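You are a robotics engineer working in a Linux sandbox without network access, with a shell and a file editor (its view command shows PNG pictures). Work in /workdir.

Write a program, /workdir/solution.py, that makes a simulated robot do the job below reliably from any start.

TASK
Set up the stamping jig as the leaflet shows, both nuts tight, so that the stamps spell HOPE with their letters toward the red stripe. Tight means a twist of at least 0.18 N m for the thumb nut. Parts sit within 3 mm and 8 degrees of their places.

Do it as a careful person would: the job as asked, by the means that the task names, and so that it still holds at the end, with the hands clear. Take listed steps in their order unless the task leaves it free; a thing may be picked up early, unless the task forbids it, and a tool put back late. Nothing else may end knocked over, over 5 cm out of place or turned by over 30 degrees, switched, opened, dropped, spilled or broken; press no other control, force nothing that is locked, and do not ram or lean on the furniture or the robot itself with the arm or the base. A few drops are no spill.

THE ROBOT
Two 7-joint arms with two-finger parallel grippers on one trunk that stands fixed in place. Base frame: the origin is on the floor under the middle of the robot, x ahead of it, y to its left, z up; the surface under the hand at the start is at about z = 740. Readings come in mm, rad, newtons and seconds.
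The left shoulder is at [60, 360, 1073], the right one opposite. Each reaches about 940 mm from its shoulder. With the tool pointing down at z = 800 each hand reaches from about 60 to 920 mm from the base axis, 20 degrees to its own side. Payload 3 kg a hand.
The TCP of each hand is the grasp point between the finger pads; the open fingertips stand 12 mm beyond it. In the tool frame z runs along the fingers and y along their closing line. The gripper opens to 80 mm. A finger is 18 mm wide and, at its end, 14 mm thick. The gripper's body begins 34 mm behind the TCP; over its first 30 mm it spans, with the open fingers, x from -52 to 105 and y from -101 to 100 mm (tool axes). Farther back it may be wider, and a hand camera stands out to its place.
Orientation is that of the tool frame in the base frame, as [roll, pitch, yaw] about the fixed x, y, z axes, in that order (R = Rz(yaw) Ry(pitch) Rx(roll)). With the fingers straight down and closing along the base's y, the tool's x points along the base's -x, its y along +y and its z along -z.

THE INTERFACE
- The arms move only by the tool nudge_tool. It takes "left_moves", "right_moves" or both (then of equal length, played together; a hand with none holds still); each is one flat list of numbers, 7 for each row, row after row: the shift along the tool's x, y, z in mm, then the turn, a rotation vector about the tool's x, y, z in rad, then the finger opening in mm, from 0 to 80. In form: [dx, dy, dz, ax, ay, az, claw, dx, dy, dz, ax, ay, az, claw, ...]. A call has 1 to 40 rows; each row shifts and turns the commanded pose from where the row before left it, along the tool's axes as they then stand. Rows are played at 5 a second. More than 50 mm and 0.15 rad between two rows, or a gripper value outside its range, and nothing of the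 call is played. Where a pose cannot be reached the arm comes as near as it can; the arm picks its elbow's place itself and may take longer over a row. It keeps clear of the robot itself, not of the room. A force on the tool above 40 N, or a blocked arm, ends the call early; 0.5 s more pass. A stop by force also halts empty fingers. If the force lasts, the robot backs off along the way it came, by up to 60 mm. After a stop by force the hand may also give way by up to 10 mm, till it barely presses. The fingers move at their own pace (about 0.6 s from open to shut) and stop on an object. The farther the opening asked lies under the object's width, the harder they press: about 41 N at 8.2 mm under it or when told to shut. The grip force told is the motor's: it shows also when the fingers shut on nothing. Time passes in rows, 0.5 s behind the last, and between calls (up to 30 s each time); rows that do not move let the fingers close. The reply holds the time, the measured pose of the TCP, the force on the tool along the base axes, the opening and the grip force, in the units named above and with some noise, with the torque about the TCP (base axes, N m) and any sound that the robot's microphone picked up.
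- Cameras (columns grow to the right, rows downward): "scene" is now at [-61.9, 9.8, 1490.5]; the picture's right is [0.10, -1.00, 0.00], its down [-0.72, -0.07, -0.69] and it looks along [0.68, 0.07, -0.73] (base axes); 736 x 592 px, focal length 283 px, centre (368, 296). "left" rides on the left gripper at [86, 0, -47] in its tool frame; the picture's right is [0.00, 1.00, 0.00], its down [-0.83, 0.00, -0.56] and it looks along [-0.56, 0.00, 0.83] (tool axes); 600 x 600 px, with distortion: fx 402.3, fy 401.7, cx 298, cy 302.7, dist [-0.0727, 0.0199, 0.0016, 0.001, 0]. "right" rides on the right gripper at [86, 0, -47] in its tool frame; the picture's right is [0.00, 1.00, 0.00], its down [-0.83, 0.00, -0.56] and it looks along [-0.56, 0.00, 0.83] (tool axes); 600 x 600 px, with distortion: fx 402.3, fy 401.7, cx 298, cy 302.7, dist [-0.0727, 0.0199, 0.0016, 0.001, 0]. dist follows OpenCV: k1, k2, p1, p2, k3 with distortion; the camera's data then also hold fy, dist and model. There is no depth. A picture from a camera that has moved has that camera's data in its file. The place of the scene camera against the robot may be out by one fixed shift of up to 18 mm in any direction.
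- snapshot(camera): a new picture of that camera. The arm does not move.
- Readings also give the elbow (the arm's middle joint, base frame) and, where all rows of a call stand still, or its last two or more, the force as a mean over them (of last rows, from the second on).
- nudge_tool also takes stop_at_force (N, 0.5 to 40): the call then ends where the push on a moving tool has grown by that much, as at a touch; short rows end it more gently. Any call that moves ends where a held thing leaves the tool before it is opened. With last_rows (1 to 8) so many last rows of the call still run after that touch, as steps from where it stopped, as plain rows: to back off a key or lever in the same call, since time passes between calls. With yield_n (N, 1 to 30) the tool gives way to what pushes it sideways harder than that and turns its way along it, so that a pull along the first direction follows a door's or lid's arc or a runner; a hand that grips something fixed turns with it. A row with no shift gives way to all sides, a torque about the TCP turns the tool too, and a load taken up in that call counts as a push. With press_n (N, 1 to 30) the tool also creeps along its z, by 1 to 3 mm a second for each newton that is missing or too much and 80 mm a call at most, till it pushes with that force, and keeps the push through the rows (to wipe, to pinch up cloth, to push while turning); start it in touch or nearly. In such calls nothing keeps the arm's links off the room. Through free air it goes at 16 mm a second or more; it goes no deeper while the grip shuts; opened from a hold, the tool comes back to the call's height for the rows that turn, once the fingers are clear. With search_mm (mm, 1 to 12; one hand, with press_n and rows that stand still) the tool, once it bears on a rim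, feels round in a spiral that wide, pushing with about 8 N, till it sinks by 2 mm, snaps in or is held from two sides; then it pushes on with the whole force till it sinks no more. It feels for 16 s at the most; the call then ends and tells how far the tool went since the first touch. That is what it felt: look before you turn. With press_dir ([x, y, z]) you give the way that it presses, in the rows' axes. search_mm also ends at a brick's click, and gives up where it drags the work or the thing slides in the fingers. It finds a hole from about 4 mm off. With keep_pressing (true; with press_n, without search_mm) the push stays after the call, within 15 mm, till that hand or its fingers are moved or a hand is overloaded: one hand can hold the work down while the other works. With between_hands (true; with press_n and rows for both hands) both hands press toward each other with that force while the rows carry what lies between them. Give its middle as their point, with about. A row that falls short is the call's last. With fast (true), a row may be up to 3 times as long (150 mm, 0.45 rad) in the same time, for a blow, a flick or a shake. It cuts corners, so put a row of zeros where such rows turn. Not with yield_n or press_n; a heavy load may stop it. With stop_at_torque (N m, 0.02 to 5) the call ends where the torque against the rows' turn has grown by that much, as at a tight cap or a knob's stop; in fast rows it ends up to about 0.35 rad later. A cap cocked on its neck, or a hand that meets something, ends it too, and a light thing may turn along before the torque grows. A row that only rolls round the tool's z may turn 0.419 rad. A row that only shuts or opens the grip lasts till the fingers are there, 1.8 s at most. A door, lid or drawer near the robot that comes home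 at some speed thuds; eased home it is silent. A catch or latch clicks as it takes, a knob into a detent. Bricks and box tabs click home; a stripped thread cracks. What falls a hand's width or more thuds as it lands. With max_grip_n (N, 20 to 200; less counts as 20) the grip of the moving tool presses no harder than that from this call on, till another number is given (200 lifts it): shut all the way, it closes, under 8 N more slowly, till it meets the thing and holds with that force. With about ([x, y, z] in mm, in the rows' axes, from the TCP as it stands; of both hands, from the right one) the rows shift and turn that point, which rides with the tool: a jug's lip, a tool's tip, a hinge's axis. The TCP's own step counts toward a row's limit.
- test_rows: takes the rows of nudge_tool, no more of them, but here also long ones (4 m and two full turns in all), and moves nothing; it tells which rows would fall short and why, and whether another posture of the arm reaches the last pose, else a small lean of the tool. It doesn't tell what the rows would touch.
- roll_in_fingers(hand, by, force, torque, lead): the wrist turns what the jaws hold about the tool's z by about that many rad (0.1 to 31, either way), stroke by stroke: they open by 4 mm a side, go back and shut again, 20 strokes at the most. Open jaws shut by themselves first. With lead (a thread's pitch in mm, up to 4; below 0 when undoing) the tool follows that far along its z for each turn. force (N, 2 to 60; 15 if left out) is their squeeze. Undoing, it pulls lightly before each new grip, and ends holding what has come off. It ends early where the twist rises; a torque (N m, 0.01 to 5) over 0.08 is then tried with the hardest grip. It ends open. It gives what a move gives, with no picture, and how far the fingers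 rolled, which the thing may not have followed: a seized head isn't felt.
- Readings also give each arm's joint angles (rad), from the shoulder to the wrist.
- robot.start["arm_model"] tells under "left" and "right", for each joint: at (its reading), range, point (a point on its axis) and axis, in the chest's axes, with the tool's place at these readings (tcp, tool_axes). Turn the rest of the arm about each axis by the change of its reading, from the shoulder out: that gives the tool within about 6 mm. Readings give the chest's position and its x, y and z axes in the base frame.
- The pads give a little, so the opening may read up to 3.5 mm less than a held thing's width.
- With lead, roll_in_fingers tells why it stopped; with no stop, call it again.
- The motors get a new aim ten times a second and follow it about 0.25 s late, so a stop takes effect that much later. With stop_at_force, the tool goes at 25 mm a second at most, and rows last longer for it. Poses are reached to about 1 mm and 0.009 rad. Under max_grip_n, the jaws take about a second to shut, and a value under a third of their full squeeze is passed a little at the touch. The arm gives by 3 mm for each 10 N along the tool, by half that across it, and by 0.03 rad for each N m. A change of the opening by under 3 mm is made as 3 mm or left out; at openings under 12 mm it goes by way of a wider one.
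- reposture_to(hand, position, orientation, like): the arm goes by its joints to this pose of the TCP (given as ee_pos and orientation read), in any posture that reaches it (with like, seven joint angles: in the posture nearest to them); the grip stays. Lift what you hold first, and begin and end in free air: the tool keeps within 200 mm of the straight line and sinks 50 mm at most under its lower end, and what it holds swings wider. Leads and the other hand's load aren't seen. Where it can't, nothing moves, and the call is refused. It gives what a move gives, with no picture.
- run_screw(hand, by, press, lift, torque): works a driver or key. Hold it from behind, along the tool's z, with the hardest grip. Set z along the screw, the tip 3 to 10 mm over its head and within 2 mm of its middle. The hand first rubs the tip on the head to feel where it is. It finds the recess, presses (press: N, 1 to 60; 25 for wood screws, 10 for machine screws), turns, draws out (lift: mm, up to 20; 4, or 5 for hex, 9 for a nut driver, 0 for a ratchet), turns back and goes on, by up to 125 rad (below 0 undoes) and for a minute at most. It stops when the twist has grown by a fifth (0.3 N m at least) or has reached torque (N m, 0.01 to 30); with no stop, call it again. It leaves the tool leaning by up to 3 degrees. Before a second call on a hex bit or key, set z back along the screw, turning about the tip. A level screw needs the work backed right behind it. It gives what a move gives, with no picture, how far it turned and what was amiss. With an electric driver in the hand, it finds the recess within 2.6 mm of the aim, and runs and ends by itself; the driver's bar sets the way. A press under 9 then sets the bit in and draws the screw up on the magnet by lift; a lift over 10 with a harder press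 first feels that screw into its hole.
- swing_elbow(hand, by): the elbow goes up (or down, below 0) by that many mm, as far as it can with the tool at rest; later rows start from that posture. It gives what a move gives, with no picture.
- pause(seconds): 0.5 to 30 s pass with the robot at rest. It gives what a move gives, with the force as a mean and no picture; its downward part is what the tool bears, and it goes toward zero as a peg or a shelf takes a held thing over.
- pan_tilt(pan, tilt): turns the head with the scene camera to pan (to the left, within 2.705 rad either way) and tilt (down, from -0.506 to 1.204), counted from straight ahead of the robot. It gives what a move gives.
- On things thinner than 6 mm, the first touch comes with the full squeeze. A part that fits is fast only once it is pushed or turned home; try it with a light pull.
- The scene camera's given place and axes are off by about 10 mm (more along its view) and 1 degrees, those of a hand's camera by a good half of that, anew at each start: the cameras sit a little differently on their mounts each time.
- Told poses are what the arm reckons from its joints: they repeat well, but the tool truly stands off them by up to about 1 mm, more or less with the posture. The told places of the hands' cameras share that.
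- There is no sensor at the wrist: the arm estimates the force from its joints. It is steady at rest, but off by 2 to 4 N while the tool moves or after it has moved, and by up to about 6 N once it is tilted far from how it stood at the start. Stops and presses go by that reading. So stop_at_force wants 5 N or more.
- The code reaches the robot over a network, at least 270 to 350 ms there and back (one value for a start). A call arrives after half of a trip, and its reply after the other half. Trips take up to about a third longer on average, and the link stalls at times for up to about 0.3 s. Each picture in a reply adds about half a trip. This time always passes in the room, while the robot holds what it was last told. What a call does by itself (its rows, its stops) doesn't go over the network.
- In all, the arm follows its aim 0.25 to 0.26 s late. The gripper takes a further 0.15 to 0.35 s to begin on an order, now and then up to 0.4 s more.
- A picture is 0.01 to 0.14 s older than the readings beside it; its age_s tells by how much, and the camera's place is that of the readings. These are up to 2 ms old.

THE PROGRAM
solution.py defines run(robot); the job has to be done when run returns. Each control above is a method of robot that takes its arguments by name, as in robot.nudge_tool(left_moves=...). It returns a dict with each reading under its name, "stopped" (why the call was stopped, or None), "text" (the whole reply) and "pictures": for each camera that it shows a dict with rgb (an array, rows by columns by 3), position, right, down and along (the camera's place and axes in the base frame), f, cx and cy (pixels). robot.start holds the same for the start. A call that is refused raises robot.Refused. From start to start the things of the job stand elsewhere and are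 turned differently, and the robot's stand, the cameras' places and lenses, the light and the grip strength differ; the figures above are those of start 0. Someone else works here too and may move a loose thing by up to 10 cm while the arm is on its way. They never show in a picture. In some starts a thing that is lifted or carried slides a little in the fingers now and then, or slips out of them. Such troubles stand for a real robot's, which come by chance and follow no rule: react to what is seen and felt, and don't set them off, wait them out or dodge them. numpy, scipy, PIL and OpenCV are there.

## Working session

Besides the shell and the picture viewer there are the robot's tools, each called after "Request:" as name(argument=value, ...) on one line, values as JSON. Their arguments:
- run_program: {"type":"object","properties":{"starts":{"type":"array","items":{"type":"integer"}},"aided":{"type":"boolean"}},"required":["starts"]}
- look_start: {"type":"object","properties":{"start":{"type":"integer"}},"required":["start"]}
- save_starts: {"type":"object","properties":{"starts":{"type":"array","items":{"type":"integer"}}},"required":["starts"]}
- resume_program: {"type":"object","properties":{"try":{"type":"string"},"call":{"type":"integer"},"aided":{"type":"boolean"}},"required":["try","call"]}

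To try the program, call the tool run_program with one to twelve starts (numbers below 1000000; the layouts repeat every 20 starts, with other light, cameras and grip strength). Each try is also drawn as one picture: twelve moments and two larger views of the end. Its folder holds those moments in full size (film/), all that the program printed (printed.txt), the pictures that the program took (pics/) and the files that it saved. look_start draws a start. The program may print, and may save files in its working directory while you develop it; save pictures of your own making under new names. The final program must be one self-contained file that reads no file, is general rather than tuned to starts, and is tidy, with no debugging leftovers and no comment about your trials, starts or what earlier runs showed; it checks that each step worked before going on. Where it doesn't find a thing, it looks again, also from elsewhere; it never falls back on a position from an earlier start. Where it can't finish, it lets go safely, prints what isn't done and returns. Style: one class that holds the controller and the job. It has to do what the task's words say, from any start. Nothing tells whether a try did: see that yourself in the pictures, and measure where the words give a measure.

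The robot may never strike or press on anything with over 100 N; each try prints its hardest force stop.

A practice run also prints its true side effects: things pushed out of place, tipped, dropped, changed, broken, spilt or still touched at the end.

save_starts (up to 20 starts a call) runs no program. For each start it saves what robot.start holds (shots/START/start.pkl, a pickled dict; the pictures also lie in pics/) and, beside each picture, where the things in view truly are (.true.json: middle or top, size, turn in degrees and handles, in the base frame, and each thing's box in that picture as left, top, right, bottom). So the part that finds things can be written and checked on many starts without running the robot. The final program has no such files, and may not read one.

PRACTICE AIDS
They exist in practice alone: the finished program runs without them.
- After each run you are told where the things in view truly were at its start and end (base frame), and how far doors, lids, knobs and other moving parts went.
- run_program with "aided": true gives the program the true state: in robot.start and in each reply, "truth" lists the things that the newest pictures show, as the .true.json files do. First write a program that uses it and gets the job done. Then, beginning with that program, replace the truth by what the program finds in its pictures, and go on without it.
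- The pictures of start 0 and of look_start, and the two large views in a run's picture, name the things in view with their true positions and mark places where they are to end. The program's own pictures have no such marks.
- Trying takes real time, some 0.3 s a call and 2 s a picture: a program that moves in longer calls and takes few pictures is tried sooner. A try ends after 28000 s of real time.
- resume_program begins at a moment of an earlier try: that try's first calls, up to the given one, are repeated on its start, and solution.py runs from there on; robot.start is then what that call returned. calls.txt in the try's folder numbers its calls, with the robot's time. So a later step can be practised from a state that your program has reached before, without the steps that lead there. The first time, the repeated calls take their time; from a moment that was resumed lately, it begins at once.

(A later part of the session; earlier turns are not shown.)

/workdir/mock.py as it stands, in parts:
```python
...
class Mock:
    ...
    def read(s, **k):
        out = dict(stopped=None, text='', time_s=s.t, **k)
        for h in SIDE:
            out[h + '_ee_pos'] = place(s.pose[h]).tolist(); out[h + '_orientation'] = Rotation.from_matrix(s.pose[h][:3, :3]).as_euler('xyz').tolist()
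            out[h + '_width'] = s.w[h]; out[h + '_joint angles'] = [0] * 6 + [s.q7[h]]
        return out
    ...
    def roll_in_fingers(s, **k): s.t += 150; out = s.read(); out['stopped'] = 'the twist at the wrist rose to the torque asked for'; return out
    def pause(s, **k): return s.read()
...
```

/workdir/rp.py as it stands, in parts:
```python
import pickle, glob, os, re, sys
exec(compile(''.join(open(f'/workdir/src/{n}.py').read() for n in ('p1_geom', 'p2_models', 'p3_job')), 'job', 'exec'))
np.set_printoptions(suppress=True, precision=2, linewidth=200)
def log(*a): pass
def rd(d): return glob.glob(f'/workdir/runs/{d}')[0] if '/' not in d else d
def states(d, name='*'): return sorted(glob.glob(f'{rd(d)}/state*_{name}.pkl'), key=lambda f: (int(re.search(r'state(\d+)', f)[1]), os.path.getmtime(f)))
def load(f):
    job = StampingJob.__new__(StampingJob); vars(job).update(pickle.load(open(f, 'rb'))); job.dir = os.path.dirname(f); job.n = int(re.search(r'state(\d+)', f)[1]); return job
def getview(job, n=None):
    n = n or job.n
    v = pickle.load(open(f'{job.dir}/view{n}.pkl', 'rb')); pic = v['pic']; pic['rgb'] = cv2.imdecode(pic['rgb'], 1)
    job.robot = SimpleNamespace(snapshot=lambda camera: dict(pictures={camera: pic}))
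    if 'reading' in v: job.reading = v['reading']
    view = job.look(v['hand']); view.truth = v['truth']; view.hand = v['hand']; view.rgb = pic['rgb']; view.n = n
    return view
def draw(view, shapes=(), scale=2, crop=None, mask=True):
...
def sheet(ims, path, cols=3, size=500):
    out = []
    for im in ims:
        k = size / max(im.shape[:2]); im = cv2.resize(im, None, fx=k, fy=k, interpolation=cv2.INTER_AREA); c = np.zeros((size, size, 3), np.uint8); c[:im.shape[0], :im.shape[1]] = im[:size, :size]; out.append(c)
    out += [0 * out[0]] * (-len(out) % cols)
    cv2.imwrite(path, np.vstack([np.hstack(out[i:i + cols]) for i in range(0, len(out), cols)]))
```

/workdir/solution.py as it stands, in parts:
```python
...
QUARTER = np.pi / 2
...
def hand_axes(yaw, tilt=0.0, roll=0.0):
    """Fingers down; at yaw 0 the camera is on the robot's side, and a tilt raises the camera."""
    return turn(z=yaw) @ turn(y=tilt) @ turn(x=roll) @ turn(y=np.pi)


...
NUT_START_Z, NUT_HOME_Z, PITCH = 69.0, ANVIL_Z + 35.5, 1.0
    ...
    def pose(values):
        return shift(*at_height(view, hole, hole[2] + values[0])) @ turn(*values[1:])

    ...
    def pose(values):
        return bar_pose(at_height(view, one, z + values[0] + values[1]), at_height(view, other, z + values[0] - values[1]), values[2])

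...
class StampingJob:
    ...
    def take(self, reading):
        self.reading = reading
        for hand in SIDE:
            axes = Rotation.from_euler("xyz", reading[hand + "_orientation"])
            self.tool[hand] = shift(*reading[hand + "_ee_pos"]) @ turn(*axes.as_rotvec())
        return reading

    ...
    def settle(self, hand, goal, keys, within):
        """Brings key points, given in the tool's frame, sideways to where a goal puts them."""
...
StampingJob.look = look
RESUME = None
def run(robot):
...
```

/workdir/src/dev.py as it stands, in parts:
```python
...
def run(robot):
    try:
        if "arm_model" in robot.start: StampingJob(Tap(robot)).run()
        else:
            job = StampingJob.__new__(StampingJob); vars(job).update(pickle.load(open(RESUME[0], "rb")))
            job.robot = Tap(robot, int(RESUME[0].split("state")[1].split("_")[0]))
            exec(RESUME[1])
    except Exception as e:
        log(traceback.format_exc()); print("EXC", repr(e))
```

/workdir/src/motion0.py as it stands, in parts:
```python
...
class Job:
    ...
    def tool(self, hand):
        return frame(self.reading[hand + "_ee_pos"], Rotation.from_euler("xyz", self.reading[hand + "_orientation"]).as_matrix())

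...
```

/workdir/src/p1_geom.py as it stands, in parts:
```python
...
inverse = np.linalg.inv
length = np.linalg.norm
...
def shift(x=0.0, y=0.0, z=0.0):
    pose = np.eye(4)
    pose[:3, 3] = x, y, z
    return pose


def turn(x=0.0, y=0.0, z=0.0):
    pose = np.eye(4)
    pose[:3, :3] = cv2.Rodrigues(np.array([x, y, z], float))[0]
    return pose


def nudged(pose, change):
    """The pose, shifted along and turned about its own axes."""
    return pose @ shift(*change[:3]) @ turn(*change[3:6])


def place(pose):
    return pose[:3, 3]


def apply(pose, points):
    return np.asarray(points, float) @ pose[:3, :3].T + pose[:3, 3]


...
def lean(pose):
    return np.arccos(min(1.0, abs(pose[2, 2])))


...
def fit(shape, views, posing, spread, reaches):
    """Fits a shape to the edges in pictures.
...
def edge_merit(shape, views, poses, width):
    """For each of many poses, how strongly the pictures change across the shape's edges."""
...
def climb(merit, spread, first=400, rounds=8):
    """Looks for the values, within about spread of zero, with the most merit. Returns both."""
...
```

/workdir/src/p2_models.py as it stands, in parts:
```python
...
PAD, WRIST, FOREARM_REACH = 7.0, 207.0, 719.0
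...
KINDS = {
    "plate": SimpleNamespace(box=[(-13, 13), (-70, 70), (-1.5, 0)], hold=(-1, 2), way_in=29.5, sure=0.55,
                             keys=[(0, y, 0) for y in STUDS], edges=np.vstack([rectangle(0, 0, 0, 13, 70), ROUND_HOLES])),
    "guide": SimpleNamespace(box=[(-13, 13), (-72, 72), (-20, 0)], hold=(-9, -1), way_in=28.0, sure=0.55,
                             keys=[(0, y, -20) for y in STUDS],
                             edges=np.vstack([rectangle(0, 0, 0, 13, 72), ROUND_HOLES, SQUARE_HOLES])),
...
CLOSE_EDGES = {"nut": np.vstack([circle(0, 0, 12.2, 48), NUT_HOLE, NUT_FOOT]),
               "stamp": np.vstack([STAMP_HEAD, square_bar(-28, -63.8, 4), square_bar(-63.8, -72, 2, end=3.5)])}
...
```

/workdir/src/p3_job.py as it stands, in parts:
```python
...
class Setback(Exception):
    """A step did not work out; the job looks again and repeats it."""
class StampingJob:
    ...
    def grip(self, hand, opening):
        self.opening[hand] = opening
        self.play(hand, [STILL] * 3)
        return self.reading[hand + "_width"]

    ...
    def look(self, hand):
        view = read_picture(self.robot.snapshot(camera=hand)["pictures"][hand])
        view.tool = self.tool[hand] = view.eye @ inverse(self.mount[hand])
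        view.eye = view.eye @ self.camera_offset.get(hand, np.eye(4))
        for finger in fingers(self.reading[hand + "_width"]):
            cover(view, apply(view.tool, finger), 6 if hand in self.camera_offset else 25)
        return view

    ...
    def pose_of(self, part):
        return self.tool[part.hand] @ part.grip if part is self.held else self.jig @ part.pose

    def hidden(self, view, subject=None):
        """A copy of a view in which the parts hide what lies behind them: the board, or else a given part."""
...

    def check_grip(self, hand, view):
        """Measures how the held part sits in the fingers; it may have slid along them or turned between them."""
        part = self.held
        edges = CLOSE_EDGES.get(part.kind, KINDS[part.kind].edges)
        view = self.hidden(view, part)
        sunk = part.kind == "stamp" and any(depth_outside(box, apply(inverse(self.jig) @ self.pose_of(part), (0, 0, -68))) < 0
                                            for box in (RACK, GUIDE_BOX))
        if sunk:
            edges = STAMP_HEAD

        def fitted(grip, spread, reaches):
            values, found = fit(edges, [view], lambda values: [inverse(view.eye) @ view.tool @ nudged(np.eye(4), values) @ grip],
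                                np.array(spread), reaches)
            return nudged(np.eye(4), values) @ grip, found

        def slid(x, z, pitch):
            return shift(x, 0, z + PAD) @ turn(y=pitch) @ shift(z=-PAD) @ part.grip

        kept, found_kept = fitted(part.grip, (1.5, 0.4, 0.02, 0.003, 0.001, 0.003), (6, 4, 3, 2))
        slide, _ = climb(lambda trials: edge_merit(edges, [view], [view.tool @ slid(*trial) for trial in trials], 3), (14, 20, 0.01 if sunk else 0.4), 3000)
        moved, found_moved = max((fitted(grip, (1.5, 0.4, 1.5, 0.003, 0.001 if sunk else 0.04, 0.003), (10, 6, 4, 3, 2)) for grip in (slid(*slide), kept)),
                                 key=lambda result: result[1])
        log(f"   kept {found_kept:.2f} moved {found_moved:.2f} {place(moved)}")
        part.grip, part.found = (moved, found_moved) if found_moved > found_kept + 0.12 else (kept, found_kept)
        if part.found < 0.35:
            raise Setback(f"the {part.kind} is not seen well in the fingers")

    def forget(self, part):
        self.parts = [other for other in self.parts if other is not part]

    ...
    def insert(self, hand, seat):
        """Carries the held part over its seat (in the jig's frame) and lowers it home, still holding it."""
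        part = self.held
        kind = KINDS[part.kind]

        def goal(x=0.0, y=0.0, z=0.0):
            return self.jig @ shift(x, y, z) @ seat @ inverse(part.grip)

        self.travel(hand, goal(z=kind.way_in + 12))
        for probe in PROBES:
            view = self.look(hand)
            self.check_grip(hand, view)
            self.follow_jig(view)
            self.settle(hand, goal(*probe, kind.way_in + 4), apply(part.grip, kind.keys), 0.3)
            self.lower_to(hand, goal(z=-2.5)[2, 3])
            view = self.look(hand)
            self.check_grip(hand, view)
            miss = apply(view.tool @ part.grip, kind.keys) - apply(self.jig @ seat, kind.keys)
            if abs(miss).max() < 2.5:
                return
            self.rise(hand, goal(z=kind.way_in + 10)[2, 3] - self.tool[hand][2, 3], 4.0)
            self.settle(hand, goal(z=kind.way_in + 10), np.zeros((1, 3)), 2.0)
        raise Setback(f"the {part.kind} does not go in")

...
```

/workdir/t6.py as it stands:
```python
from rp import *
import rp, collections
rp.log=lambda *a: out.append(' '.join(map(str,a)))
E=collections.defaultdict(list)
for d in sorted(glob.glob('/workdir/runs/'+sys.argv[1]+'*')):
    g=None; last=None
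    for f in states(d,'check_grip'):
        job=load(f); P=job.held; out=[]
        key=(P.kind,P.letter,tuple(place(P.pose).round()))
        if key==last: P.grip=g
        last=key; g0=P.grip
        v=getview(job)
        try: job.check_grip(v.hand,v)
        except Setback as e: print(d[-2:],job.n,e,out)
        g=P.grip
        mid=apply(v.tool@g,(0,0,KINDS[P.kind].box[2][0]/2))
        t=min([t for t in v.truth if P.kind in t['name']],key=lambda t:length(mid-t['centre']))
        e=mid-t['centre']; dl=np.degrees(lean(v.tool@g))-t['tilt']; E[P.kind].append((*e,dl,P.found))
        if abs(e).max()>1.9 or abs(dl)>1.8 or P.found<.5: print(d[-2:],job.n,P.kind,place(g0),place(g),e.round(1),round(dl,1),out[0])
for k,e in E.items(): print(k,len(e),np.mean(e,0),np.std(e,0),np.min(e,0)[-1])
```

```bash
cd /workdir && python - <<'E'
import re
s=open('src/p3_job.py').read()
s=s.replace('''        view = self.hidden(view, part)
        sunk =''','''        view = self.hidden(view, part) if part.kind != "nut" else SimpleNamespace(**{**vars(view), "open": view.frame})
        sunk =''')
s=s.replace('''        view.eye = view.eye @ self.camera_offset.get(hand, np.eye(4))
''','''        view.eye = view.eye @ self.camera_offset.get(hand, np.eye(4))
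        view.frame = view.open.copy()
''')
open('src/p3_job.py','w').write(s)
E
time python t6.py 014
```

```text
22 113 nut [0.3  0.   1.95] [ 0.13 -0.48  1.95] [-0.2 -1.9 -0.4] 0.1    kept 0.77 moved 0.77 [-0.17 -0.47  2.14]
22 163 nut [ 0.4  -0.49  5.4 ] [ 0.82 -0.57  5.4 ] [-0.6 -2.4  0. ] 0.2    kept 0.85 moved 0.84 [ 0.11 -0.53  5.89]
22 207 stamp [ 0.31  0.   -6.23] [ 2.01 -0.6  -6.63] [-0.2 -2.6 -0. ] 1.6    kept 0.56 moved 0.79 [ 2.01 -0.6  -6.63]
22 209 stamp [ 2.01 -0.6  -6.63] [ 2.04 -0.59 -6.63] [-0.  -2.8  0.6] 1.6    kept 0.83 moved 0.89 [ 2.93 -0.59 -7.28]
22 218 stamp [ 2.04 -0.59 -6.63] [ 2.09 -0.69 -6.63] [ 0.2 -2.8 -0.3] -0.5    kept 0.67 moved 0.69 [ 2.29 -0.71 -6.78]
22 251 stamp [ 0.    0.   -5.97] [ 1.55 -0.49 -6.32] [-0.8 -2.4  0.2] 1.0    kept 0.69 moved 0.81 [ 1.55 -0.49 -6.32]
22 253 stamp [ 1.55 -0.49 -6.32] [ 1.5  -0.6  -6.32] [-0.6 -2.   0.1] 1.0    kept 0.95 moved 0.87 [ 0.19 -0.56 -5.79]
22 259 stamp [ 1.5  -0.6  -6.32] [ 1.58 -0.68 -6.32] [ 0.3 -2.5  0.6] 1.0    kept 0.66 moved 0.66 [ 1.64 -0.69 -6.36]
23 166 nut [1.95 0.22 1.19] [2.8  0.21 1.2 ] [ 1.1 -2.1  1. ] 0.2    kept 0.74 moved 0.77 [1.3  0.31 2.12]
25 99 nut [0.13 0.   1.23] [-14.62   0.4   10.07] [12.  -2.  -5.8] 12.9    kept 0.17 moved 0.40 [-14.62   0.4   10.07]
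34 214 stamp [-0.28  0.   -5.06] [-1.16  0.11  6.73] [ 0.1 -0.7 -1.2] 2.8    kept 0.34 moved 0.69 [-1.16  0.11  6.73]
37 236 stamp [-0.69 -0.34 -6.18] [ 0.38 -0.47 17.01] [-0.6  7.5  3.3] 1.2    kept 0.41 moved 0.64 [ 0.38 -0.47 17.01]
plate 24 [-0.07  0.2  -0.2   0.12  0.87] [0.34 0.64 0.36 0.3  0.07] 0.7367957433064779
guide 24 [-0.18  0.03  0.22  0.14  0.9 ] [0.47 0.7  0.41 0.26 0.04] 0.7882319459127723
nut 54 [ 0.13 -0.16 -0.49  0.42  0.81] [1.76 1.03 0.92 1.73 0.07] 0.4048235724954044
stamp 95 [-0.05 -0.54 -0.07  0.13  0.78] [0.59 1.22 0.65 0.58 0.11] 0.5865433812141418
real	2m16.736s
user	2m12.004s
sys	0m6.922s
```

```bash
cd /workdir && cat > t10.py <<'E'
from rp import *
import rp
rp.log=print
ims=[]
for d,n in [('014_start25',99),('014_start37',236),('014_start34',214)]:
    job=load(glob.glob(f'{rd(d)}/state{n}_check_grip.pkl')[0]); P=job.held; g0=P.grip
    v=getview(job)
    job.check_grip(v.hand,v)
    e=CLOSE_EDGES[P.kind]
    ims.append(draw(v,[(e,v.tool@g0),(e,v.tool@P.grip)],2,crop=40))
    print([ (t['name'],t['centre'],t['tilt']) for t in v.truth if P.kind in t['name']], place(v.tool))
sheet(ims,'v/a.png',3,560)
E
python t10.py
```

```text
   kept 0.17 moved 0.40 [-14.62   0.4   10.07]
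[('thumb nut', [743.0, -172.0, 801.0], 0), ('thumb nut', [621.0, -146.0, 756.0], 0)] [ 739.07 -170.89  812.1 ]
   kept 0.58 moved 0.63 [ 0.53 -0.48 16.37]
[('stamp guide', [585.0, -49.0, 788.0], 0), ('blue letter stamp', [584.0, -19.0, 814.0], 0), ('yellow letter stamp', [585.0, -40.0, 814.0], 1), ('green letter stamp', [652.0, -295.0, 785.0], 0), ('orange letter stamp', [652.0, -215.0, 785.0], 0), ('stamping jig', [585.0, -50.0, 777.0], 0), ('stamping jig leaflet', [902.0, -21.0, 873.0], 0)] [583.9  -41.99 844.27]
   kept 0.34 moved 0.69 [-1.16  0.11  6.73]
[('stamp guide', [586.0, 99.0, 788.0], 0), ('blue letter stamp', [586.0, 129.0, 814.0], 0), ('yellow letter stamp', [652.0, -25.0, 819.0], 0), ('green letter stamp', [652.0, -145.0, 785.0], 0), ('orange letter stamp', [652.0, -65.0, 785.0], 0), ('stamping jig', [586.0, 100.0, 777.0], 0), ('stamping jig leaflet', [903.0, 91.0, 873.0], 0)] [652.18 -25.11 860.5 ]
```

View /workdir/v/a.png

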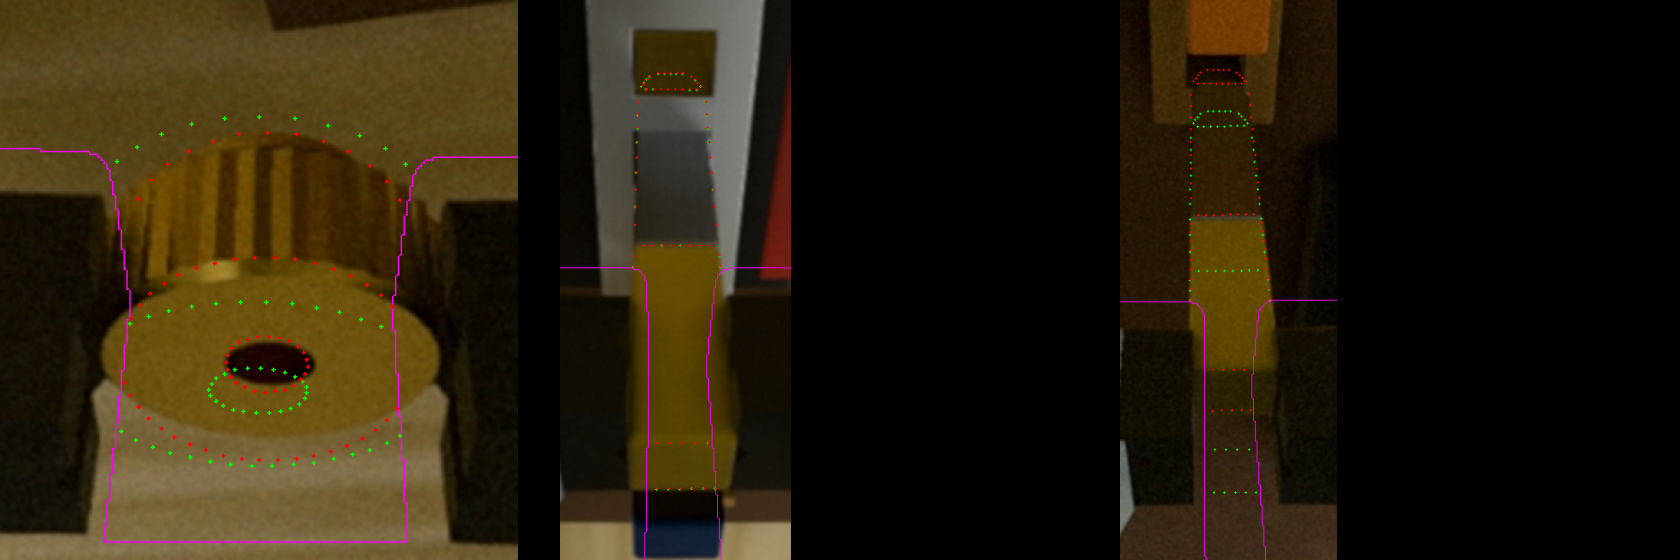

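```bash
cd /workdir && python - <<'E'
s=open('src/p3_job.py').read()
a=s.index('    def check_grip'); b=s.index('    def forget')
s=s[:a]+'''    def check_grip(self, hand, view):
        """Measures how the held part sits in the fingers; it may have slid along them or turned between them."""
        part = self.held
        edges = CLOSE_EDGES.get(part.kind, KINDS[part.kind].edges)
        view = self.hidden(view, part) if part.kind != "nut" else SimpleNamespace(**{**vars(view), "open": view.frame})

        def slid(x, z, pitch):
            return shift(x, 0, z + PAD) @ turn(y=pitch) @ shift(z=-PAD) @ part.grip

        def fitted(grip, spread, reaches):
            values, found = fit(edges, [view], lambda values: [inverse(view.eye) @ view.tool @ nudged(np.eye(4), values) @ grip],
                                np.array(spread), reaches)
            return nudged(np.eye(4), values) @ grip, found

        kept, found_kept = fitted(part.grip, (1.5, 0.4, 0.02, 0.003, 0.001, 0.003), (6, 4, 3, 2))
        starts = [kept]
        if found_kept < 0.7:
            for spread, width in [((6, 6, 0.12), 2), ((12, 12, 0.25), 3), ((14, 20, 0.5), 4)]:
                slide, _ = climb(lambda trials: edge_merit(edges, [view], [view.tool @ slid(*trial) for trial in trials], width),
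                                 spread, 1500)
                starts.append(slid(*slide))
        moved, found_moved = max((fitted(grip, (4, 0.6, 4, 0.003, 0.06, 0.003), (14, 10, 6, 4, 3, 2)) for grip in starts),
                                 key=lambda result: result[1])
        log(f"   kept {found_kept:.2f} moved {found_moved:.2f} {place(moved)}")
        part.grip, part.found = (moved, found_moved) if found_moved > found_kept + 0.12 else (kept, found_kept)
        if part.found < 0.35:
            raise Setback(f"the {part.kind} is not seen well in the fingers")

'''+s[b:]
s=s.replace('''            view = self.look(hand)
            self.check_grip(hand, view)
            miss = apply(view.tool @ part.grip, kind.keys) - apply(self.jig @ seat, kind.keys)
''','''            if part.kind != "stamp":
                self.check_grip(hand, self.look(hand))
            miss = apply(self.pose_of(part), kind.keys) - apply(self.jig @ seat, kind.keys)
''')
open('src/p3_job.py','w').write(s)
E
cat > t11.py <<'E'
from rp import *
import rp, collections
from multiprocessing import Pool
def work(f):
    cv2.setNumThreads(1)
    out=[]; rp.log=lambda *a: out.append(' '.join(map(str,a)))
    job=load(f); P=job.held; v=getview(job)
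    if P.kind=='stamp' and (inverse(job.jig)@job.pose_of(P))[2,3]<108 and abs((inverse(job.jig)@job.pose_of(P))[0,3])<20: return []
    try: job.check_grip(v.hand,v)
    except Setback as e: return [(P.kind,f,'REF',9,9,out[-1])]
    ref=P.grip.copy(); rng=np.random.default_rng(job.n); res=[]
    for k in range(2):
        x,z,p=rng.uniform(-1,1,3)*((6,5,.2) if P.kind=='nut' else (8,12,.2))*(1,.4)[k]
        P.grip=shift(x,0,z+PAD)@turn(y=p)@shift(z=-PAD)@ref
        try: job.check_grip(v.hand,v)
        except Setback as e: pass
        keys=KINDS[P.kind].keys; e=abs(apply(P.grip,keys)-apply(ref,keys)).max(0)
        res.append((P.kind,f,np.round((x,z,p),2),max(e[:2]),e[2],out[-1]))
    return res
if __name__=='__main__':
    fs=[f for d in sorted(glob.glob('/workdir/runs/'+sys.argv[1]+'*')) for f in states(d,'check_grip')]
    R=[r for rs in Pool(os.cpu_count()).map(work,fs[::int(sys.argv[2])]) for r in rs]
    for k in KINDS:
        e=np.array([r[3:5] for r in R if r[0]==k]); print(k,len(e),np.percentile(e,[50,90,97],axis=0).T.round(2).tolist())
    for r in R:
        if r[3]>1.5 or r[4]>2: print(r[0],r[1][19:-15],r[2],round(r[3],1),round(r[4],1),r[5])
E
nproc; export OMP_NUM_THREADS=1 OPENBLAS_NUM_THREADS=1; time python t11.py 014 2
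```

```text
2
plate 32 [[0.13, 0.38, 0.6], [0.4, 2.04, 3.84]]
guide 16 [[0.11, 0.52, 0.72], [0.28, 0.39, 0.51]]
nut 54 [[0.54, 1.45, 2.14], [0.33, 0.74, 1.16]]
stamp 64 [[0.65, 4.53, 5.88], [0.73, 4.96, 26.12]]
nut tart21/state146 [-0.77  1.62 -0.05] 3.2 1.5    kept 0.78 moved 0.88 [-0.87 -0.07  4.63]
stamp tart21/state207 [ 0.48  2.99 -0.  ] 5.3 26.0    kept 0.43 moved 0.72 [13.35  0.78 21.22]
stamp tart21/state225 [-1.73  1.5   0.06] 4.9 0.7    kept 0.39 moved 0.69 [-2.94 -0.15 -4.65]
stamp tart21/state252 [1.   0.56 0.12] 4.7 6.6    kept 0.47 moved 0.89 [  6.08   0.27 -12.19]
stamp tart21/state252 [ 0.46 -0.52  0.01] 4.7 6.5    kept 0.73 moved 0.89 [  6.03   0.28 -12.18]
plate tart22/state49 [-2.19  2.24 -0.04] 0.4 3.8    kept 0.56 moved 0.88 [-0.32 -0.24  3.74]
plate tart22/state49 [ 0.79  1.5  -0.08] 0.4 3.8    kept 0.38 moved 0.88 [-0.32 -0.24  3.74]
stamp tart22/state190 [  0.51 -10.     0.2 ] 3.0 2.0    kept 0.26 moved 0.72 [-3.65 -0.39 -4.27]
stamp tart22/state190 [0.98 0.85 0.06] 3.1 1.1    kept 0.71 moved 0.72 [-3.63 -0.4  -4.27]
stamp tart22/state253 [ 1.3  -4.68  0.03] 3.4 4.9    kept 0.76 moved 0.83 [-2.64 -0.65 -9.49]
nut tart23/state155 [-2.26  3.31 -0.06] 2.0 1.2    kept 0.67 moved 0.81 [-0.04  0.34  2.39]
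nut tart23/state155 [ 0.69 -1.01  0.04] 1.9 1.1    kept 0.67 moved 0.82 [0.06 0.34 2.33]
stamp tart23/state192 [ 2.54  2.54 -0.2 ] 4.0 5.0    kept 0.30 moved 0.74 [ 4.67 -0.05 -0.95]
stamp tart23/state257 [3.95 8.27 0.02] 4.9 27.2    kept 0.50 moved 0.71 [11.04  0.26 24.12]
stamp tart25/state241 [-4.47 -3.48  0.1 ] 4.2 4.2    kept 0.75 moved 0.83 [-3.13  0.69 -7.65]
stamp tart25/state241 [-0.48 -2.66  0.  ] 2.2 2.7    kept 0.77 moved 0.82 [-0.84  0.69 -8.61]
stamp tart26/state195 [-7.45 -9.98  0.11] 10.9 2.0    kept 0.22 moved 0.63 [-4.87 -0.21 -4.88]
stamp tart27/state281 [-0.89  9.76 -0.11] 1.9 17.7    kept 0.00 moved 0.70 [18.28  1.11 13.22]
plate tart34/state49 [ 0.79  1.5  -0.08] 0.1 2.8    kept 0.39 moved 0.81 [-0.42 -0.02  5.71]
nut tart34/state105 [ 1.66  4.91 -0.16] 2.3 0.4    kept 0.24 moved 0.61 [-2.02  0.28  2.6 ]
plate tart37/state49 [-2.19  2.24 -0.04] 0.3 2.0    kept 0.25 moved 0.88 [0.08 0.3  5.54]
plate tart37/state49 [ 0.79  1.5  -0.08] 0.3 2.0    kept 0.19 moved 0.88 [0.08 0.28 5.56]
stamp tart37/state231 [ 0.76  8.89 -0.14] 16.8 29.7    kept 0.06 moved 0.63 [17.29  0.36 24.36]
real	1m50.663s
user	3m22.266s
sys	0m4.135s
```

```bash
cd /workdir && cat > t12.py <<'E'
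from rp import *
for d in sorted(glob.glob('/workdir/runs/01[0-9]*')):
    last=None
    for f in states(d,'check_grip'):
        try:
            job=load(f); P=job.held; v=pickle.load(open(f'{job.dir}/view{job.n}.pkl','rb'))
        except Exception as e: continue
        tool=job.tool[v['hand']]
        key=(P.kind,P.letter,tuple(place(P.pose).round()))
        if key!=last: g0=P.grip; e0=None
        last=key
        mid=apply(tool@g0,(0,0,KINDS[P.kind].box[2][0]/2))
        ts=[t for t in v['truth'] if P.kind in t['name']]
        if not ts: continue
        t=min(ts,key=lambda t:length(mid-t['centre']))
        e=(t['centre']-mid)@tool[:3,:3]; dl=t['tilt']-np.degrees(lean(tool@g0))
        cur=np.r_[e[0],e[2],dl]
        if abs(cur-(0 if e0 is None else e0)).max()>2.6: print(d[14:],job.n,P.kind,'first' if e0 is None else 'later',e.round(1),round(dl,1),'z',round((inverse(job.jig)@tool)[2,3]))
        e0=cur
E
python t12.py
```

```text
012_start6 80 guide later [-1.1  0.9  2.7] -0.3 z 87
013_start7 129 nut first [  1.1 -84.1  46.4] -0.1 z 61
013_start7 172 nut first [ 1.4 -1.  -0.1] -3.6 z 63
013_start7 174 nut later [ 0.2 -1.   0.2] 0.5 z 48
014_start21 155 nut later [-2.2  0.8 -0.6] 5.8 z 75
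014_start25 99 nut first [-4.2 -0.2  2.9] -0.0 z 63
014_start26 155 nut first [ 1.9 -0.2 -3.5] -0.1 z 60
014_start34 149 nut first [ 4.1  0.6 -3.2] -0.1 z 60
014_start34 214 stamp first [ 0.1  0.2 10.6] -0.0 z 112
```

```bash
cd /workdir && python - <<'E'
s=open('src/p3_job.py').read()
a=s.index('        def slid(x, z, pitch):'); b=s.index('        if part.found < 0.35:')
s=s[:a]+'''        def slid(x, z, pitch):
            return shift(x, 0, z + PAD) @ turn(y=pitch) @ shift(z=-PAD) @ part.grip

        def fitted(start, spread, reaches, doubt):
            values, found = fit(edges, [view], lambda values: [inverse(view.eye) @ view.tool @ nudged(np.eye(4), values) @ start],
                                np.array(spread), reaches)
            grip = nudged(np.eye(4), values) @ start
            return found - doubt * (1 + length(place(grip) - place(part.grip)) / 15), found, grip

        choices = [fitted(part.grip, (1.5, 0.4, 0.02, 0.003, 0.001, 0.003), (6, 4, 3, 2), 0)]
        for pitch, reach in product((0.001, 0.3), (5, 15)):
            if max(choice[0] for choice in choices) < 0.75:
                slide, _ = climb(lambda trials: edge_merit(edges, [view], [view.tool @ slid(*trial) for trial in trials], 3),
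                                 (reach, reach, pitch), 1200)
                choices.append(fitted(slid(*slide), (3, 0.6, 3, 0.003, pitch / 6, 0.003), (10, 6, 4, 3, 2), 0.09 + pitch / 5))
        log("   grips", [f"{c[0]:.2f}/{c[1]:.2f} {place(c[2]).round(1)}" for c in choices])
        _, part.found, part.grip = max(choices, key=lambda choice: choice[0])
'''+s[b:]
open('src/p3_job.py','w').write(s)
s=open('t11.py').read()
s=s.replace("*(1,.4)[k]","*((1,1,0),(.2,.2,.7))[k]")
open('t11.py','w').write(s)
E
export OMP_NUM_THREADS=1 OPENBLAS_NUM_THREADS=1; time python t11.py 014 2 | cut -c1-230; time python t6.py 014 | cut -c1-200
```

```text
plate 32 [[0.13, 0.33, 0.6], [0.39, 1.33, 4.76]]
guide 16 [[0.11, 0.46, 0.5], [0.25, 0.58, 0.78]]
nut 54 [[0.53, 1.71, 2.02], [0.34, 0.91, 1.23]]
stamp 64 [[0.62, 3.2, 6.08], [0.65, 2.28, 4.97]]
nut tart21/state146 [ 3.61 -1.21 -0.  ] 1.9 1.2    grips ['0.87/0.87 [0.8 0.  3.5]']
stamp tart21/state182 [-0.65  1.39 -0.06] 2.1 3.4    grips ['0.48/0.48 [-0.7 -0.1 -4.4]', '0.51/0.65 [ 5.9 -0.  -8.7]', '0.51/0.65 [ 5.9 -0.  -8.7]', '0.37/0.58 [-5.5  0.  -5. ]', '0.10/0.45 [10.  -0.  12.7]']
stamp tart21/state225 [-0.86  0.75  0.11] 4.9 1.1    grips ['0.67/0.67 [-3.9 -0.2 -4.2]', '0.57/0.67 [-4.  -0.2 -4.1]', '0.57/0.67 [-3.9 -0.2 -4.1]', '0.41/0.59 [-5.6  0.1 -4.1]', '0.41/0.59 [-5.6  0.1 -4.1]']
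plate tart22/state49 [ 0.4   0.75 -0.14] 0.2 4.5    grips ['0.22/0.22 [0.2 0.7 6.9]', '0.53/0.67 [-0.2 -0.2 -1.5]', '0.53/0.67 [-0.2 -0.2 -1.5]', '0.68/0.86 [-0.3 -0.3  3.8]', '0.68/0.86 [-0.3 -0.3  3.8]']
stamp tart22/state190 [0.49 0.43 0.11] 6.0 0.7    grips ['0.50/0.50 [-1.8 -0.6 -5.5]', '0.40/0.50 [-2.5 -0.6 -4.9]', '0.40/0.50 [-2.5 -0.6 -4.9]', '0.40/0.61 [-5.8 -0.4 -3.8]', '0.39/0.59 [-5.8 -0.4 -3.8]']
stamp tart22/state209 [-3.44  2.01  0.  ] 1.3 2.0    grips ['0.80/0.80 [-1.3 -0.5 -4.2]']
stamp tart22/state253 [-3.92  3.27 -0.  ] 2.3 3.3    grips ['0.81/0.81 [-2.5 -0.5 -2.7]']
nut tart23/state155 [-2.26  3.31 -0.  ] 1.9 1.1    grips ['0.27/0.27 [-0.7  0.5  4.5]', '0.71/0.82 [0.1 0.3 2.3]', '0.71/0.82 [0.1 0.3 2.3]', '0.64/0.81 [-0.1  0.3  2.5]', '0.64/0.81 [-0.1  0.3  2.4]']
nut tart23/state155 [ 0.34 -0.51  0.06] 2.2 1.3    grips ['0.60/0.60 [2.8 0.2 0.6]', '0.49/0.58 [3.  0.2 0.5]', '0.49/0.58 [3.  0.2 0.5]', '0.63/0.81 [-0.1  0.3  2.5]', '0.63/0.81 [-0.2  0.4  2.5]']
stamp tart23/state192 [-1.3   2.23  0.04] 0.6 2.4    grips ['0.78/0.78 [-3.   0.1 -3.5]']
stamp tart23/state216 [ 6.72  5.52 -0.  ] 8.6 5.5    grips ['0.41/0.41 [ 9.7  0.2 -0.3]', '0.30/0.47 [ 5.   0.  11.2]', '0.34/0.51 [10.4  0.3 13.1]', '0.40/0.67 [10.5  0.2 11.7]', '0.31/0.64 [ 4.7  0.1 18.1]']
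stamp tart23/state257 [ 1.4   2.15 -0.04] 1.7 3.2    grips ['0.52/0.52 [-0.2  0.5 -1.6]', '0.70/0.83 [ 3.   0.  -6.5]', '0.48/0.67 [ 3.3  0.1 14.9]', '0.67/0.85 [-1.5  0.4 -3.8]', '0.35/0.70 [ 4.6  0.1 18.1]']
stamp tart25/state195 [-0.64  0.51 -0.09] 6.4 0.8    grips ['0.56/0.56 [ 0.5  0.7 -5. ]', '0.32/0.46 [  8.9   0.5 -10.5]', '0.24/0.46 [ 3.3  0.7 17. ]', '0.49/0.66 [-1.   0.8 -5.5]', '0.49/0.66 [-1.   0.8 -5.5]']
plate tart26/state51 [-0.89  1.37 -0.08] 0.3 8.8    grips ['0.52/0.52 [-3.5  0.8  6.2]', '0.60/0.72 [-2.1  0.4  0.9]', '0.60/0.72 [-2.1  0.4  0.9]', '0.57/0.77 [-1.9  0.3  1.1]', '0.57/0.77 [-1.9  0.3  1.1]']
nut tart26/state140 [-0.66  0.21  0.02] 1.9 1.0    grips ['0.61/0.61 [-2.  -0.4  2.3]', '0.69/0.80 [ 0.2 -0.3  1.1]', '0.69/0.80 [ 0.2 -0.3  1.1]', '0.63/0.80 [-0.4 -0.4  1.4]', '0.63/0.80 [-0.3 -0.4  1.4]']
stamp tart26/state195 [-0.64  0.51 -0.09] 3.6 4.9    grips ['0.38/0.38 [ 1.5 -0.3 -5.3]', '0.63/0.74 [ 3.2 -0.3 -1.3]', '0.21/0.43 [12.7 -0.6 10.9]', '0.51/0.69 [-2.8 -0.3 -5.1]', '0.51/0.69 [-2.8 -0.3 -5.1]']
stamp tart27/state203 [-0.86 -0.88  0.1 ] 4.2 1.2    grips ['0.43/0.43 [-1.6  0.3 -6.7]', '0.44/0.54 [-3.5  0.3 -5. ]', '0.22/0.37 [ 5.8  0.8 -9.1]', '0.33/0.52 [-6.4  0.3 -4.6]', '0.31/0.50 [-6.2  0.3 -4.7]']
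stamp tart27/state224 [ 0.65 -5.92  0.  ] 3.6 5.9    grips ['0.64/0.64 [  3.9   0.3 -12.4]', '0.64/0.77 [ 0.3  0.4 -6.5]', '0.64/0.77 [ 0.3  0.4 -6.5]', '0.61/0.81 [ 1.8  0.4 -7. ]', '0.11/0.51 [19.4  0.9  4.3]']
nut tart34/state151 [-0.1 -1.4  0. ] 2.6 1.4    grips ['0.74/0.74 [ 5.1  0.2 -0.3]', '0.66/0.76 [3.3 0.2 0.7]', '0.66/0.76 [3.2 0.2 0.7]', '0.59/0.76 [3.6 0.2 0.5]', '0.59/0.76 [3.7 0.2 0.4]']
stamp tart34/state258 [-1.23  0.25  0.11] 1.5 2.0    grips ['0.72/0.72 [-2.7  0.  -5.6]', '0.65/0.74 [-2.3  0.  -5.8]', '0.36/0.54 [-1.8  0.1  9.4]', '0.78/1.00 [ 3.7 -0.  -7.7]']
plate tart37/state49 [ 0.4   0.75 -0.14] 0.3 2.0    grips ['0.11/0.11 [0.5 0.7 7.4]', '0.39/0.53 [ 0.4  0.5 -0.3]', '0.39/0.53 [ 0.4  0.5 -0.3]', '0.70/0.87 [0.1 0.3 5.5]', '0.69/0.86 [0.1 0.3 5.5]']
nut tart37/state99 [1.13 0.23 0.02] 1.8 0.9    grips ['0.65/0.65 [-0.1 -0.3  2.4]', '0.74/0.84 [ 1.8 -0.4  1.3]', '0.74/0.84 [ 1.8 -0.4  1.3]', '0.68/0.84 [ 0.6 -0.3  2. ]', '0.68/0.84 [ 0.5 -0.3  2. ]']
nut tart37/state160 [ 0.66  0.9  -0.  ] 1.5 0.9    grips ['0.51/0.51 [-2.9 -0.2  2.6]', '0.72/0.83 [ 0.3 -0.3  0.8]', '0.72/0.83 [ 0.3 -0.3  0.8]', '0.64/0.81 [ 0.2 -0.3  0.8]', '0.64/0.81 [ 0.2 -0.3  0.8]']
21 257 stamp [-1.66 -0.08 -5.96] [-0.84 -0.   -5.96] [ 0.9 -0.4 -1.4] -0.8    grips ['0.44/0.44 [-0.8 -0.  -6. ]', '0.41/0.52 [ 0.3  0.1 -6.9]', '0.40/0.50 [ 0.4  0.1 -7. ]', '0.28/0.50 [ 5.5  0.  -4.
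22 113 nut [0.3  0.   1.95] [ 0.13 -0.48  1.95] [-0.2 -1.9 -0.4] 0.1    grips ['0.77/0.77 [ 0.1 -0.5  1.9]']
22 163 nut [ 0.4  -0.49  5.4 ] [ 0.82 -0.57  5.4 ] [-0.6 -2.4  0. ] 0.2    grips ['0.85/0.85 [ 0.8 -0.6  5.4]']
22 207 stamp [ 0.31  0.   -6.23] [ 2.17 -0.59 -6.71] [-0.2 -2.7  0.1] 1.7    grips ['0.56/0.56 [ 1.  -0.5 -6.2]', '0.58/0.68 [-0.5 -0.5 -5.5]', '0.62/0.71 [-0.6 -0.5 -5.5]', '0.62/0.79 [ 2.2 -0.6 -6.7
22 209 stamp [ 2.17 -0.59 -6.71] [ 2.18 -0.6  -6.71] [-0.  -2.9  0.7] 1.7    grips ['0.86/0.86 [ 2.2 -0.6 -6.7]']
22 218 stamp [ 2.18 -0.6  -6.71] [ 2.23 -0.69 -6.71] [ 0.2 -2.9 -0.2] -0.6    grips ['0.57/0.57 [ 2.2 -0.7 -6.7]', '0.49/0.58 [ 2.3 -0.7 -6.8]', '0.50/0.59 [ 2.3 -0.7 -6.7]', '0.39/0.65 [ 12.4  -0.6 -
22 238 stamp [-0.59 -0.51 -4.55] [-0.65 -0.48 -4.55] [ 0.2 -1.4 -0.4] 0.1    grips ['0.48/0.48 [-0.6 -0.5 -4.6]', '0.37/0.47 [-1.7 -0.3 -4. ]', '0.37/0.47 [-1.7 -0.3 -4. ]', '0.44/0.71 [10.6 -0.5 -9.1
22 251 stamp [ 0.    0.   -5.97] [ 0.63 -0.44 -5.97] [-0.8 -2.1 -0.2] 0.2    grips ['0.69/0.69 [ 0.6 -0.4 -6. ]', '0.66/0.75 [ 0.1 -0.5 -5.6]', '0.64/0.73 [ 0.  -0.5 -5.6]', '0.64/0.81 [ 1.8 -0.5 -6.4
22 259 stamp [-0.13 -0.53 -5.97] [ 0.78 -0.62 -5.97] [ 0.3 -2.4  0.2] 0.2    grips ['0.53/0.53 [ 0.8 -0.6 -6. ]', '0.43/0.53 [ 1.  -0.6 -6.2]', '0.35/0.49 [ -2.8  -0.2 -13.7]', '0.49/0.78 [ 12.8  -0.5
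23 166 nut [1.95 0.22 1.19] [2.8  0.21 1.2 ] [ 1.1 -2.1  1. ] 0.2    grips ['0.74/0.74 [2.8 0.2 1.2]', '0.68/0.78 [1.2 0.3 2.2]', '0.68/0.78 [1.3 0.3 2.1]', '0.61/0.77 [0.9 0.3 2.4]', '0.61/0.77 [0.9 
23 201 stamp [ 0.39 -0.03 -5.7 ] [ 9.75  0.03 -8.54] [ 1.  -2.4  4.8] 13.8    grips ['0.48/0.48 [ 0.6  0.  -5.7]', '0.49/0.59 [-1.5  0.  -4.1]', '0.20/0.39 [ 4.2 -0.4 10.7]', '0.49/0.74 [ 9.7  0.  -8.
27 256 stamp [-0.    0.33 -7.  ] [ 0.17  0.45 -7.  ] [ 0.1 -1.6  1.1] 0.2    grips ['0.49/0.49 [ 0.2  0.5 -7. ]', '0.40/0.50 [-0.5  0.5 -6.5]', '0.26/0.45 [1.1 0.5 9.5]', '0.46/0.72 [ 10.6   0.4 -10. 
34 163 nut [3.76 0.21 0.41] [4.18 0.14 0.41] [ 0.4 -2.2  1.6] 0.9    grips ['0.80/0.80 [4.2 0.1 0.4]']
34 261 stamp [ 0.16  0.12 -5.92] [ 1.06  0.14 -5.92] [ 0.6 -0.2  0.3] 0.2    grips ['0.50/0.50 [ 1.1  0.1 -5.9]', '0.48/0.59 [ 2.5  0.  -7.1]', '0.49/0.59 [ 2.5  0.  -7.1]', '0.28/0.52 [ 8.2  0.1 -2.5
37 236 stamp [-0.69 -0.34 -6.18] [-0.51 -0.37 -6.18] [-0.7 -1.   0.5] -0.2    grips ['0.45/0.45 [-0.5 -0.4 -6.2]', '0.33/0.44 [-3.3 -0.1 -4.6]', '0.27/0.46 [ 1.7 -0.6 10.4]', '0.42/0.59 [ 1.  -0.3 -6.
plate 24 [-0.07  0.18 -0.28  0.1   0.84] [0.34 0.66 0.36 0.3  0.07] 0.7367957433064779
guide 24 [-0.17  0.04  0.23  0.13  0.9 ] [0.47 0.71 0.41 0.25 0.04] 0.7882319459127723
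nut 54 [-0.11 -0.18 -0.35  0.2   0.81] [0.68 1.01 0.62 0.25 0.04] 0.7195491101368364
stamp 95 [-0.04 -0.57 -0.07  0.16  0.74] [0.58 0.91 0.73 1.48 0.15] 0.43800622908795467
real	1m46.300s
user	3m24.563s
sys	0m4.260s

real	2m2.169s
user	1m59.912s
sys	0m3.631s
```

```bash
cd /workdir && ls runs/014_start21 | grep -v "view\|check_grip\|follow_jig\|measure" | tr '\n' ' '; grep -n "roll_\|TRUTH" runs/014_start21/log.txt | cut -c1-330; cat runs/014_start21/printed.txt | head -30; grep -n "roll_in" runs/014_start21/calls.txt | cut -c1-200
```

```text
calls.txt film film.png log.txt pics printed.txt solution.py state0_step.pkl state103_insert.pkl state103_screw_on.pkl state116_tighten.pkl state134_mount_nut.pkl state134_step.pkl state144_insert.pkl state144_screw_on.pkl state158_tighten.pkl state172_mount_part.pkl state172_mount_stamp.pkl state172_step.pkl state182_insert.pkl state195_mount_part.pkl state195_mount_stamp.pkl state195_step.pkl state205_insert.pkl state214_mount_part.pkl state214_mount_stamp.pkl state214_step.pkl state225_insert.pkl state240_mount_part.pkl state240_mount_stamp.pkl state240_step.pkl state250_insert.pkl state260_step.pkl state40_find_loose.pkl state40_mount_part.pkl state40_step.pkl state51_insert.pkl state67_mount_part.pkl state67_step.pkl state76_insert.pkl state92_mount_nut.pkl state92_step.pkl 235:        #120 t294.4 roll_ r rows0 {'hand': 'right', 'by': 31, 'force': 60, 'torque': 0.3, 'lead': 1.0} p[587.3, -9.3, 815.8] F[-1.0, 1.6, 1.6] T[-0.24, -0.29, 0.02] w39.4/0.0 q7 2.072  {'fingers rolled': 19.024, 'strokes': 7}
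236:TRUTH [([587.0, -10.0, 808.0], 20.0, 0), ([599.0, -166.0, 756.0], 28.0, 0)]
244:        #125 t381.1 roll_ r rows0 {'hand': 'right', 'by': 31, 'force': 60, 'torque': 0.3, 'lead': 1.0} p[587.1, -9.9, 812.8] F[-0.6, 0.8, -0.4] T[-0.14, -0.12, 0.13] w38.7/0.1 q7 0.6  {'fingers rolled': 16.912, 'strokes': 8}
245:TRUTH [([587.0, -10.0, 805.0], 163.0, 0), ([599.0, -166.0, 756.0], 28.0, 0)]
253:        #130 t400.1 roll_ r rows0 {'hand': 'right', 'by': 31, 'force': 60, 'torque': 0.3, 'lead': 1.0} p[587.6, -8.9, 813.9] F[-1.1, 1.7, 1.1] T[-0.39, -0.2, 0.09] w38.7/0.0 q7 -0.703 the twist at the wrist rose to the torque asked for {'fingers rolled': 0.035, 'strokes': 2}
254:TRUTH [([588.0, -10.0, 805.0], 162.0, 0), ([599.0, -166.0, 756.0], 28.0, 0)]
325:        #162 t522.4 roll_ r rows0 {'hand': 'right', 'by': 31, 'force': 60, 'torque': 0.3, 'lead': 1.0} p[586.1, 110.3, 815.3] F[-1.1, 2.9, 0.5] T[-0.4, -0.17, 0.02] w38.7/0.0 q7 2.012  {'fingers rolled': 18.675, 'strokes': 7}
326:TRUTH [([587.0, -10.0, 805.0], 163.0, 0), ([586.0, 110.0, 808.0], 174.0, 0)]
335:        #168 t608.6 roll_ r rows0 {'hand': 'right', 'by': 31, 'force': 60, 'torque': 0.3, 'lead': 1.0} p[586.7, 110.5, 812.8] F[-0.2, 1.4, 0.0] T[-0.18, -0.13, 0.16] w38.9/0.0 q7 0.719 the twist at the wrist rose to the torque asked for {'fingers rolled': 17.82, 'strokes': 8}
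336:TRUTH [([587.0, -10.0, 805.0], 163.0, 0), ([586.0, 110.0, 805.0], -128.0, 0)]
120:120 294.4 s roll_in_fingers
125:125 381.1 s roll_in_fingers
130:130 400.1 s roll_in_fingers
162:162 522.4 s roll_in_fingers
168:168 608.6 s roll_in_fingers
```

```bash
cd /workdir && sed -n 128,133p runs/014_start21/calls.txt && cat > exp.py <<'E'
import sys,re
state,code=sys.argv[1],open(sys.argv[2]).read()
s=''.join(open(f'src/{n}.py').read() for n in ('p1_geom','p2_models','p3_job','dev'))
s=s.replace('RESUME = None',f'RESUME = ({"/workdir/runs/"+state!r}, {code!r})')
open('solution.py','w').write(s)
E
cat > x1.txt <<'E'
job.take(robot.start) if 'right_ee_pos' in robot.start else job.take(job.robot.pause(seconds=0.5))
hand='right'; nut=[p for p in job.parts if p.kind=='nut' and p.seated][0]
around = job.jig @ shift(0,nut.pose[1,3],NUT_HOME_Z+1.5) @ hand_axes(QUARTER)
def tr():
    job.robot.snapshot(camera=hand); log("TRUTH", [(t["centre"], t["yaw"], t["tilt"]) for t in job.robot.truth if "nut" in t["name"] or t["name"]=="stamping jig"])
for tq in (0.3,0.4,0.5,0.7,1.0,1.5,2.5):
    job.grip(hand,44.); job.settle(hand,around,np.zeros((1,3)),.6)
    r=job.take(job.robot.roll_in_fingers(hand=hand,by=3,force=60,torque=tq,lead=1.0)); log(r['text'][-420:] if tq in (0.3,2.5) else r['stopped']); tr()
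E
python exp.py 014_start21/state116_tighten.pkl x1.txt
```

```text
128 386.6 s nudge_tool
129 386.9 s snapshot
130 400.1 s roll_in_fingers
131 400.4 s snapshot
132 402.3 s nudge_tool
133 403.8 s nudge_tool
```

Request:
resume_program(try="014_start21", call=130, aided=true)

```text
start 21: the program ran to its end; ended at 400 s after 0 calls; force stops 0; side effects: none; picture: runs/015_start21/film.png
truly, at the start (base frame, mm): brass name plate middle [562.0, 240.0, 760.0], turned -90.0 degrees; stamp guide middle [632.0, 240.0, 759.0], turned -90.0 degrees; blue letter stamp middle [652.0, -155.0, 785.0], turned -90.0 degrees; yellow letter stamp middle [652.0, -75.0, 785.0], turned -90.0 degrees; green letter stamp middle [652.0, -195.0, 785.0], turned -90.0 degrees; orange letter stamp middle [652.0, -115.0, 785.0], turned -90.0 degrees; thumb nut middle [696.0, -147.0, 756.0], turned 71.0 degrees; thumb nut middle [599.0, -166.0, 756.0], turned 28.0 degrees; wax tin middle [562.0, -560.0, 748.0], turned -90.0 degrees; pendant box middle [472.0, -560.0, 749.0], turned -86.0 degrees; stamping jig middle [587.0, 50.0, 777.0], turned -90.0 degrees; teal mailer left inner wall middle [382.0, -586.0, 741.0], turned to -0.0 degrees (shut 90.0, open 0.0); brown job board middle [617.0, 50.0, 755.0], turned -90.0 degrees; teal mailer left lid wing middle [537.0, -664.0, 741.0], turned to 0.0 degrees (shut 90.0, open 0.0); teal mailer left back ear middle [459.0, -653.0, 741.0], turned to 0.0 degrees (shut 90.0, open 0.0); teal mailer left wall top middle [382.0, -615.0, 741.0], turned to -0.0 degrees (shut 90.0, open 0.0)
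truly, at the end (base frame, mm): brass name plate middle [587.0, 49.0, 778.0], turned -90.0 degrees; stamp guide middle [587.0, 50.0, 788.0], turned -90.0 degrees; blue letter stamp middle [652.0, -155.0, 785.0], turned -90.0 degrees; yellow letter stamp middle [652.0, -75.0, 785.0], turned -90.0 degrees; green letter stamp middle [652.0, -195.0, 785.0], turned -90.0 degrees; orange letter stamp middle [652.0, -115.0, 785.0], turned -90.0 degrees; thumb nut middle [588.0, -10.0, 805.0], turned 162.0 degrees; thumb nut middle [599.0, -166.0, 756.0], turned 28.0 degrees; stamping jig middle [587.0, 50.0, 777.0], turned -90.0 degrees; brown job board middle [617.0, 50.0, 755.0], turned -90.0 degrees; stamping jig leaflet middle [862.0, 46.0, 873.0], turned -89.0 degrees
truly, parts that move: teal mailer left inner wall turns from 90 (shut) to 0 (open) degrees: -0 at the start, -0 to -0 on the way, -0 at the end; teal mailer left lid wing turns from 90 (shut) to 0 (open) degrees: 0 at the start, 0 to 0 on the way, 0 at the end; teal mailer left back ear turns from 90 (shut) to 0 (open) degrees: 0 at the start, 0 to 0 on the way, 0 at the end; teal mailer left wall top turns from 90 (shut) to 0 (open) degrees: -0 at the start, -0 to -0 on the way, -0 at the end; teal mailer left outer wall turns from 90 (shut) to 0 (open) degrees: -0 at the start, -0 to -0 on the way, -0 at the end; teal mailer left front ear turns from 90 (shut) to 0 (open) degrees: -0 at the start, -0 to -0 on the way, -0 at the end
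EXC KeyError('left')
```

```bash
cd /workdir && tail -5 runs/015_start21/log.txt; sed -i 's/if "arm_model" in robot.start: StampingJob/if RESUME is None: StampingJob/; s/exec(RESUME\[1\])/exec(RESUME[1], {**globals(), "job": job, "robot": robot})/' src/dev.py; python exp.py 014_start21/state116_tighten.pkl x1.txt
```

```text
  File "solution.py", line 494, in __init__
    self.mount = {hand: inverse(self.tool[hand]) @ read_picture(start["pictures"][hand]).eye for hand in SIDE}
                                                                ~~~~~~~~~~~~~~~~~^^^^^^
KeyError: 'left'
```

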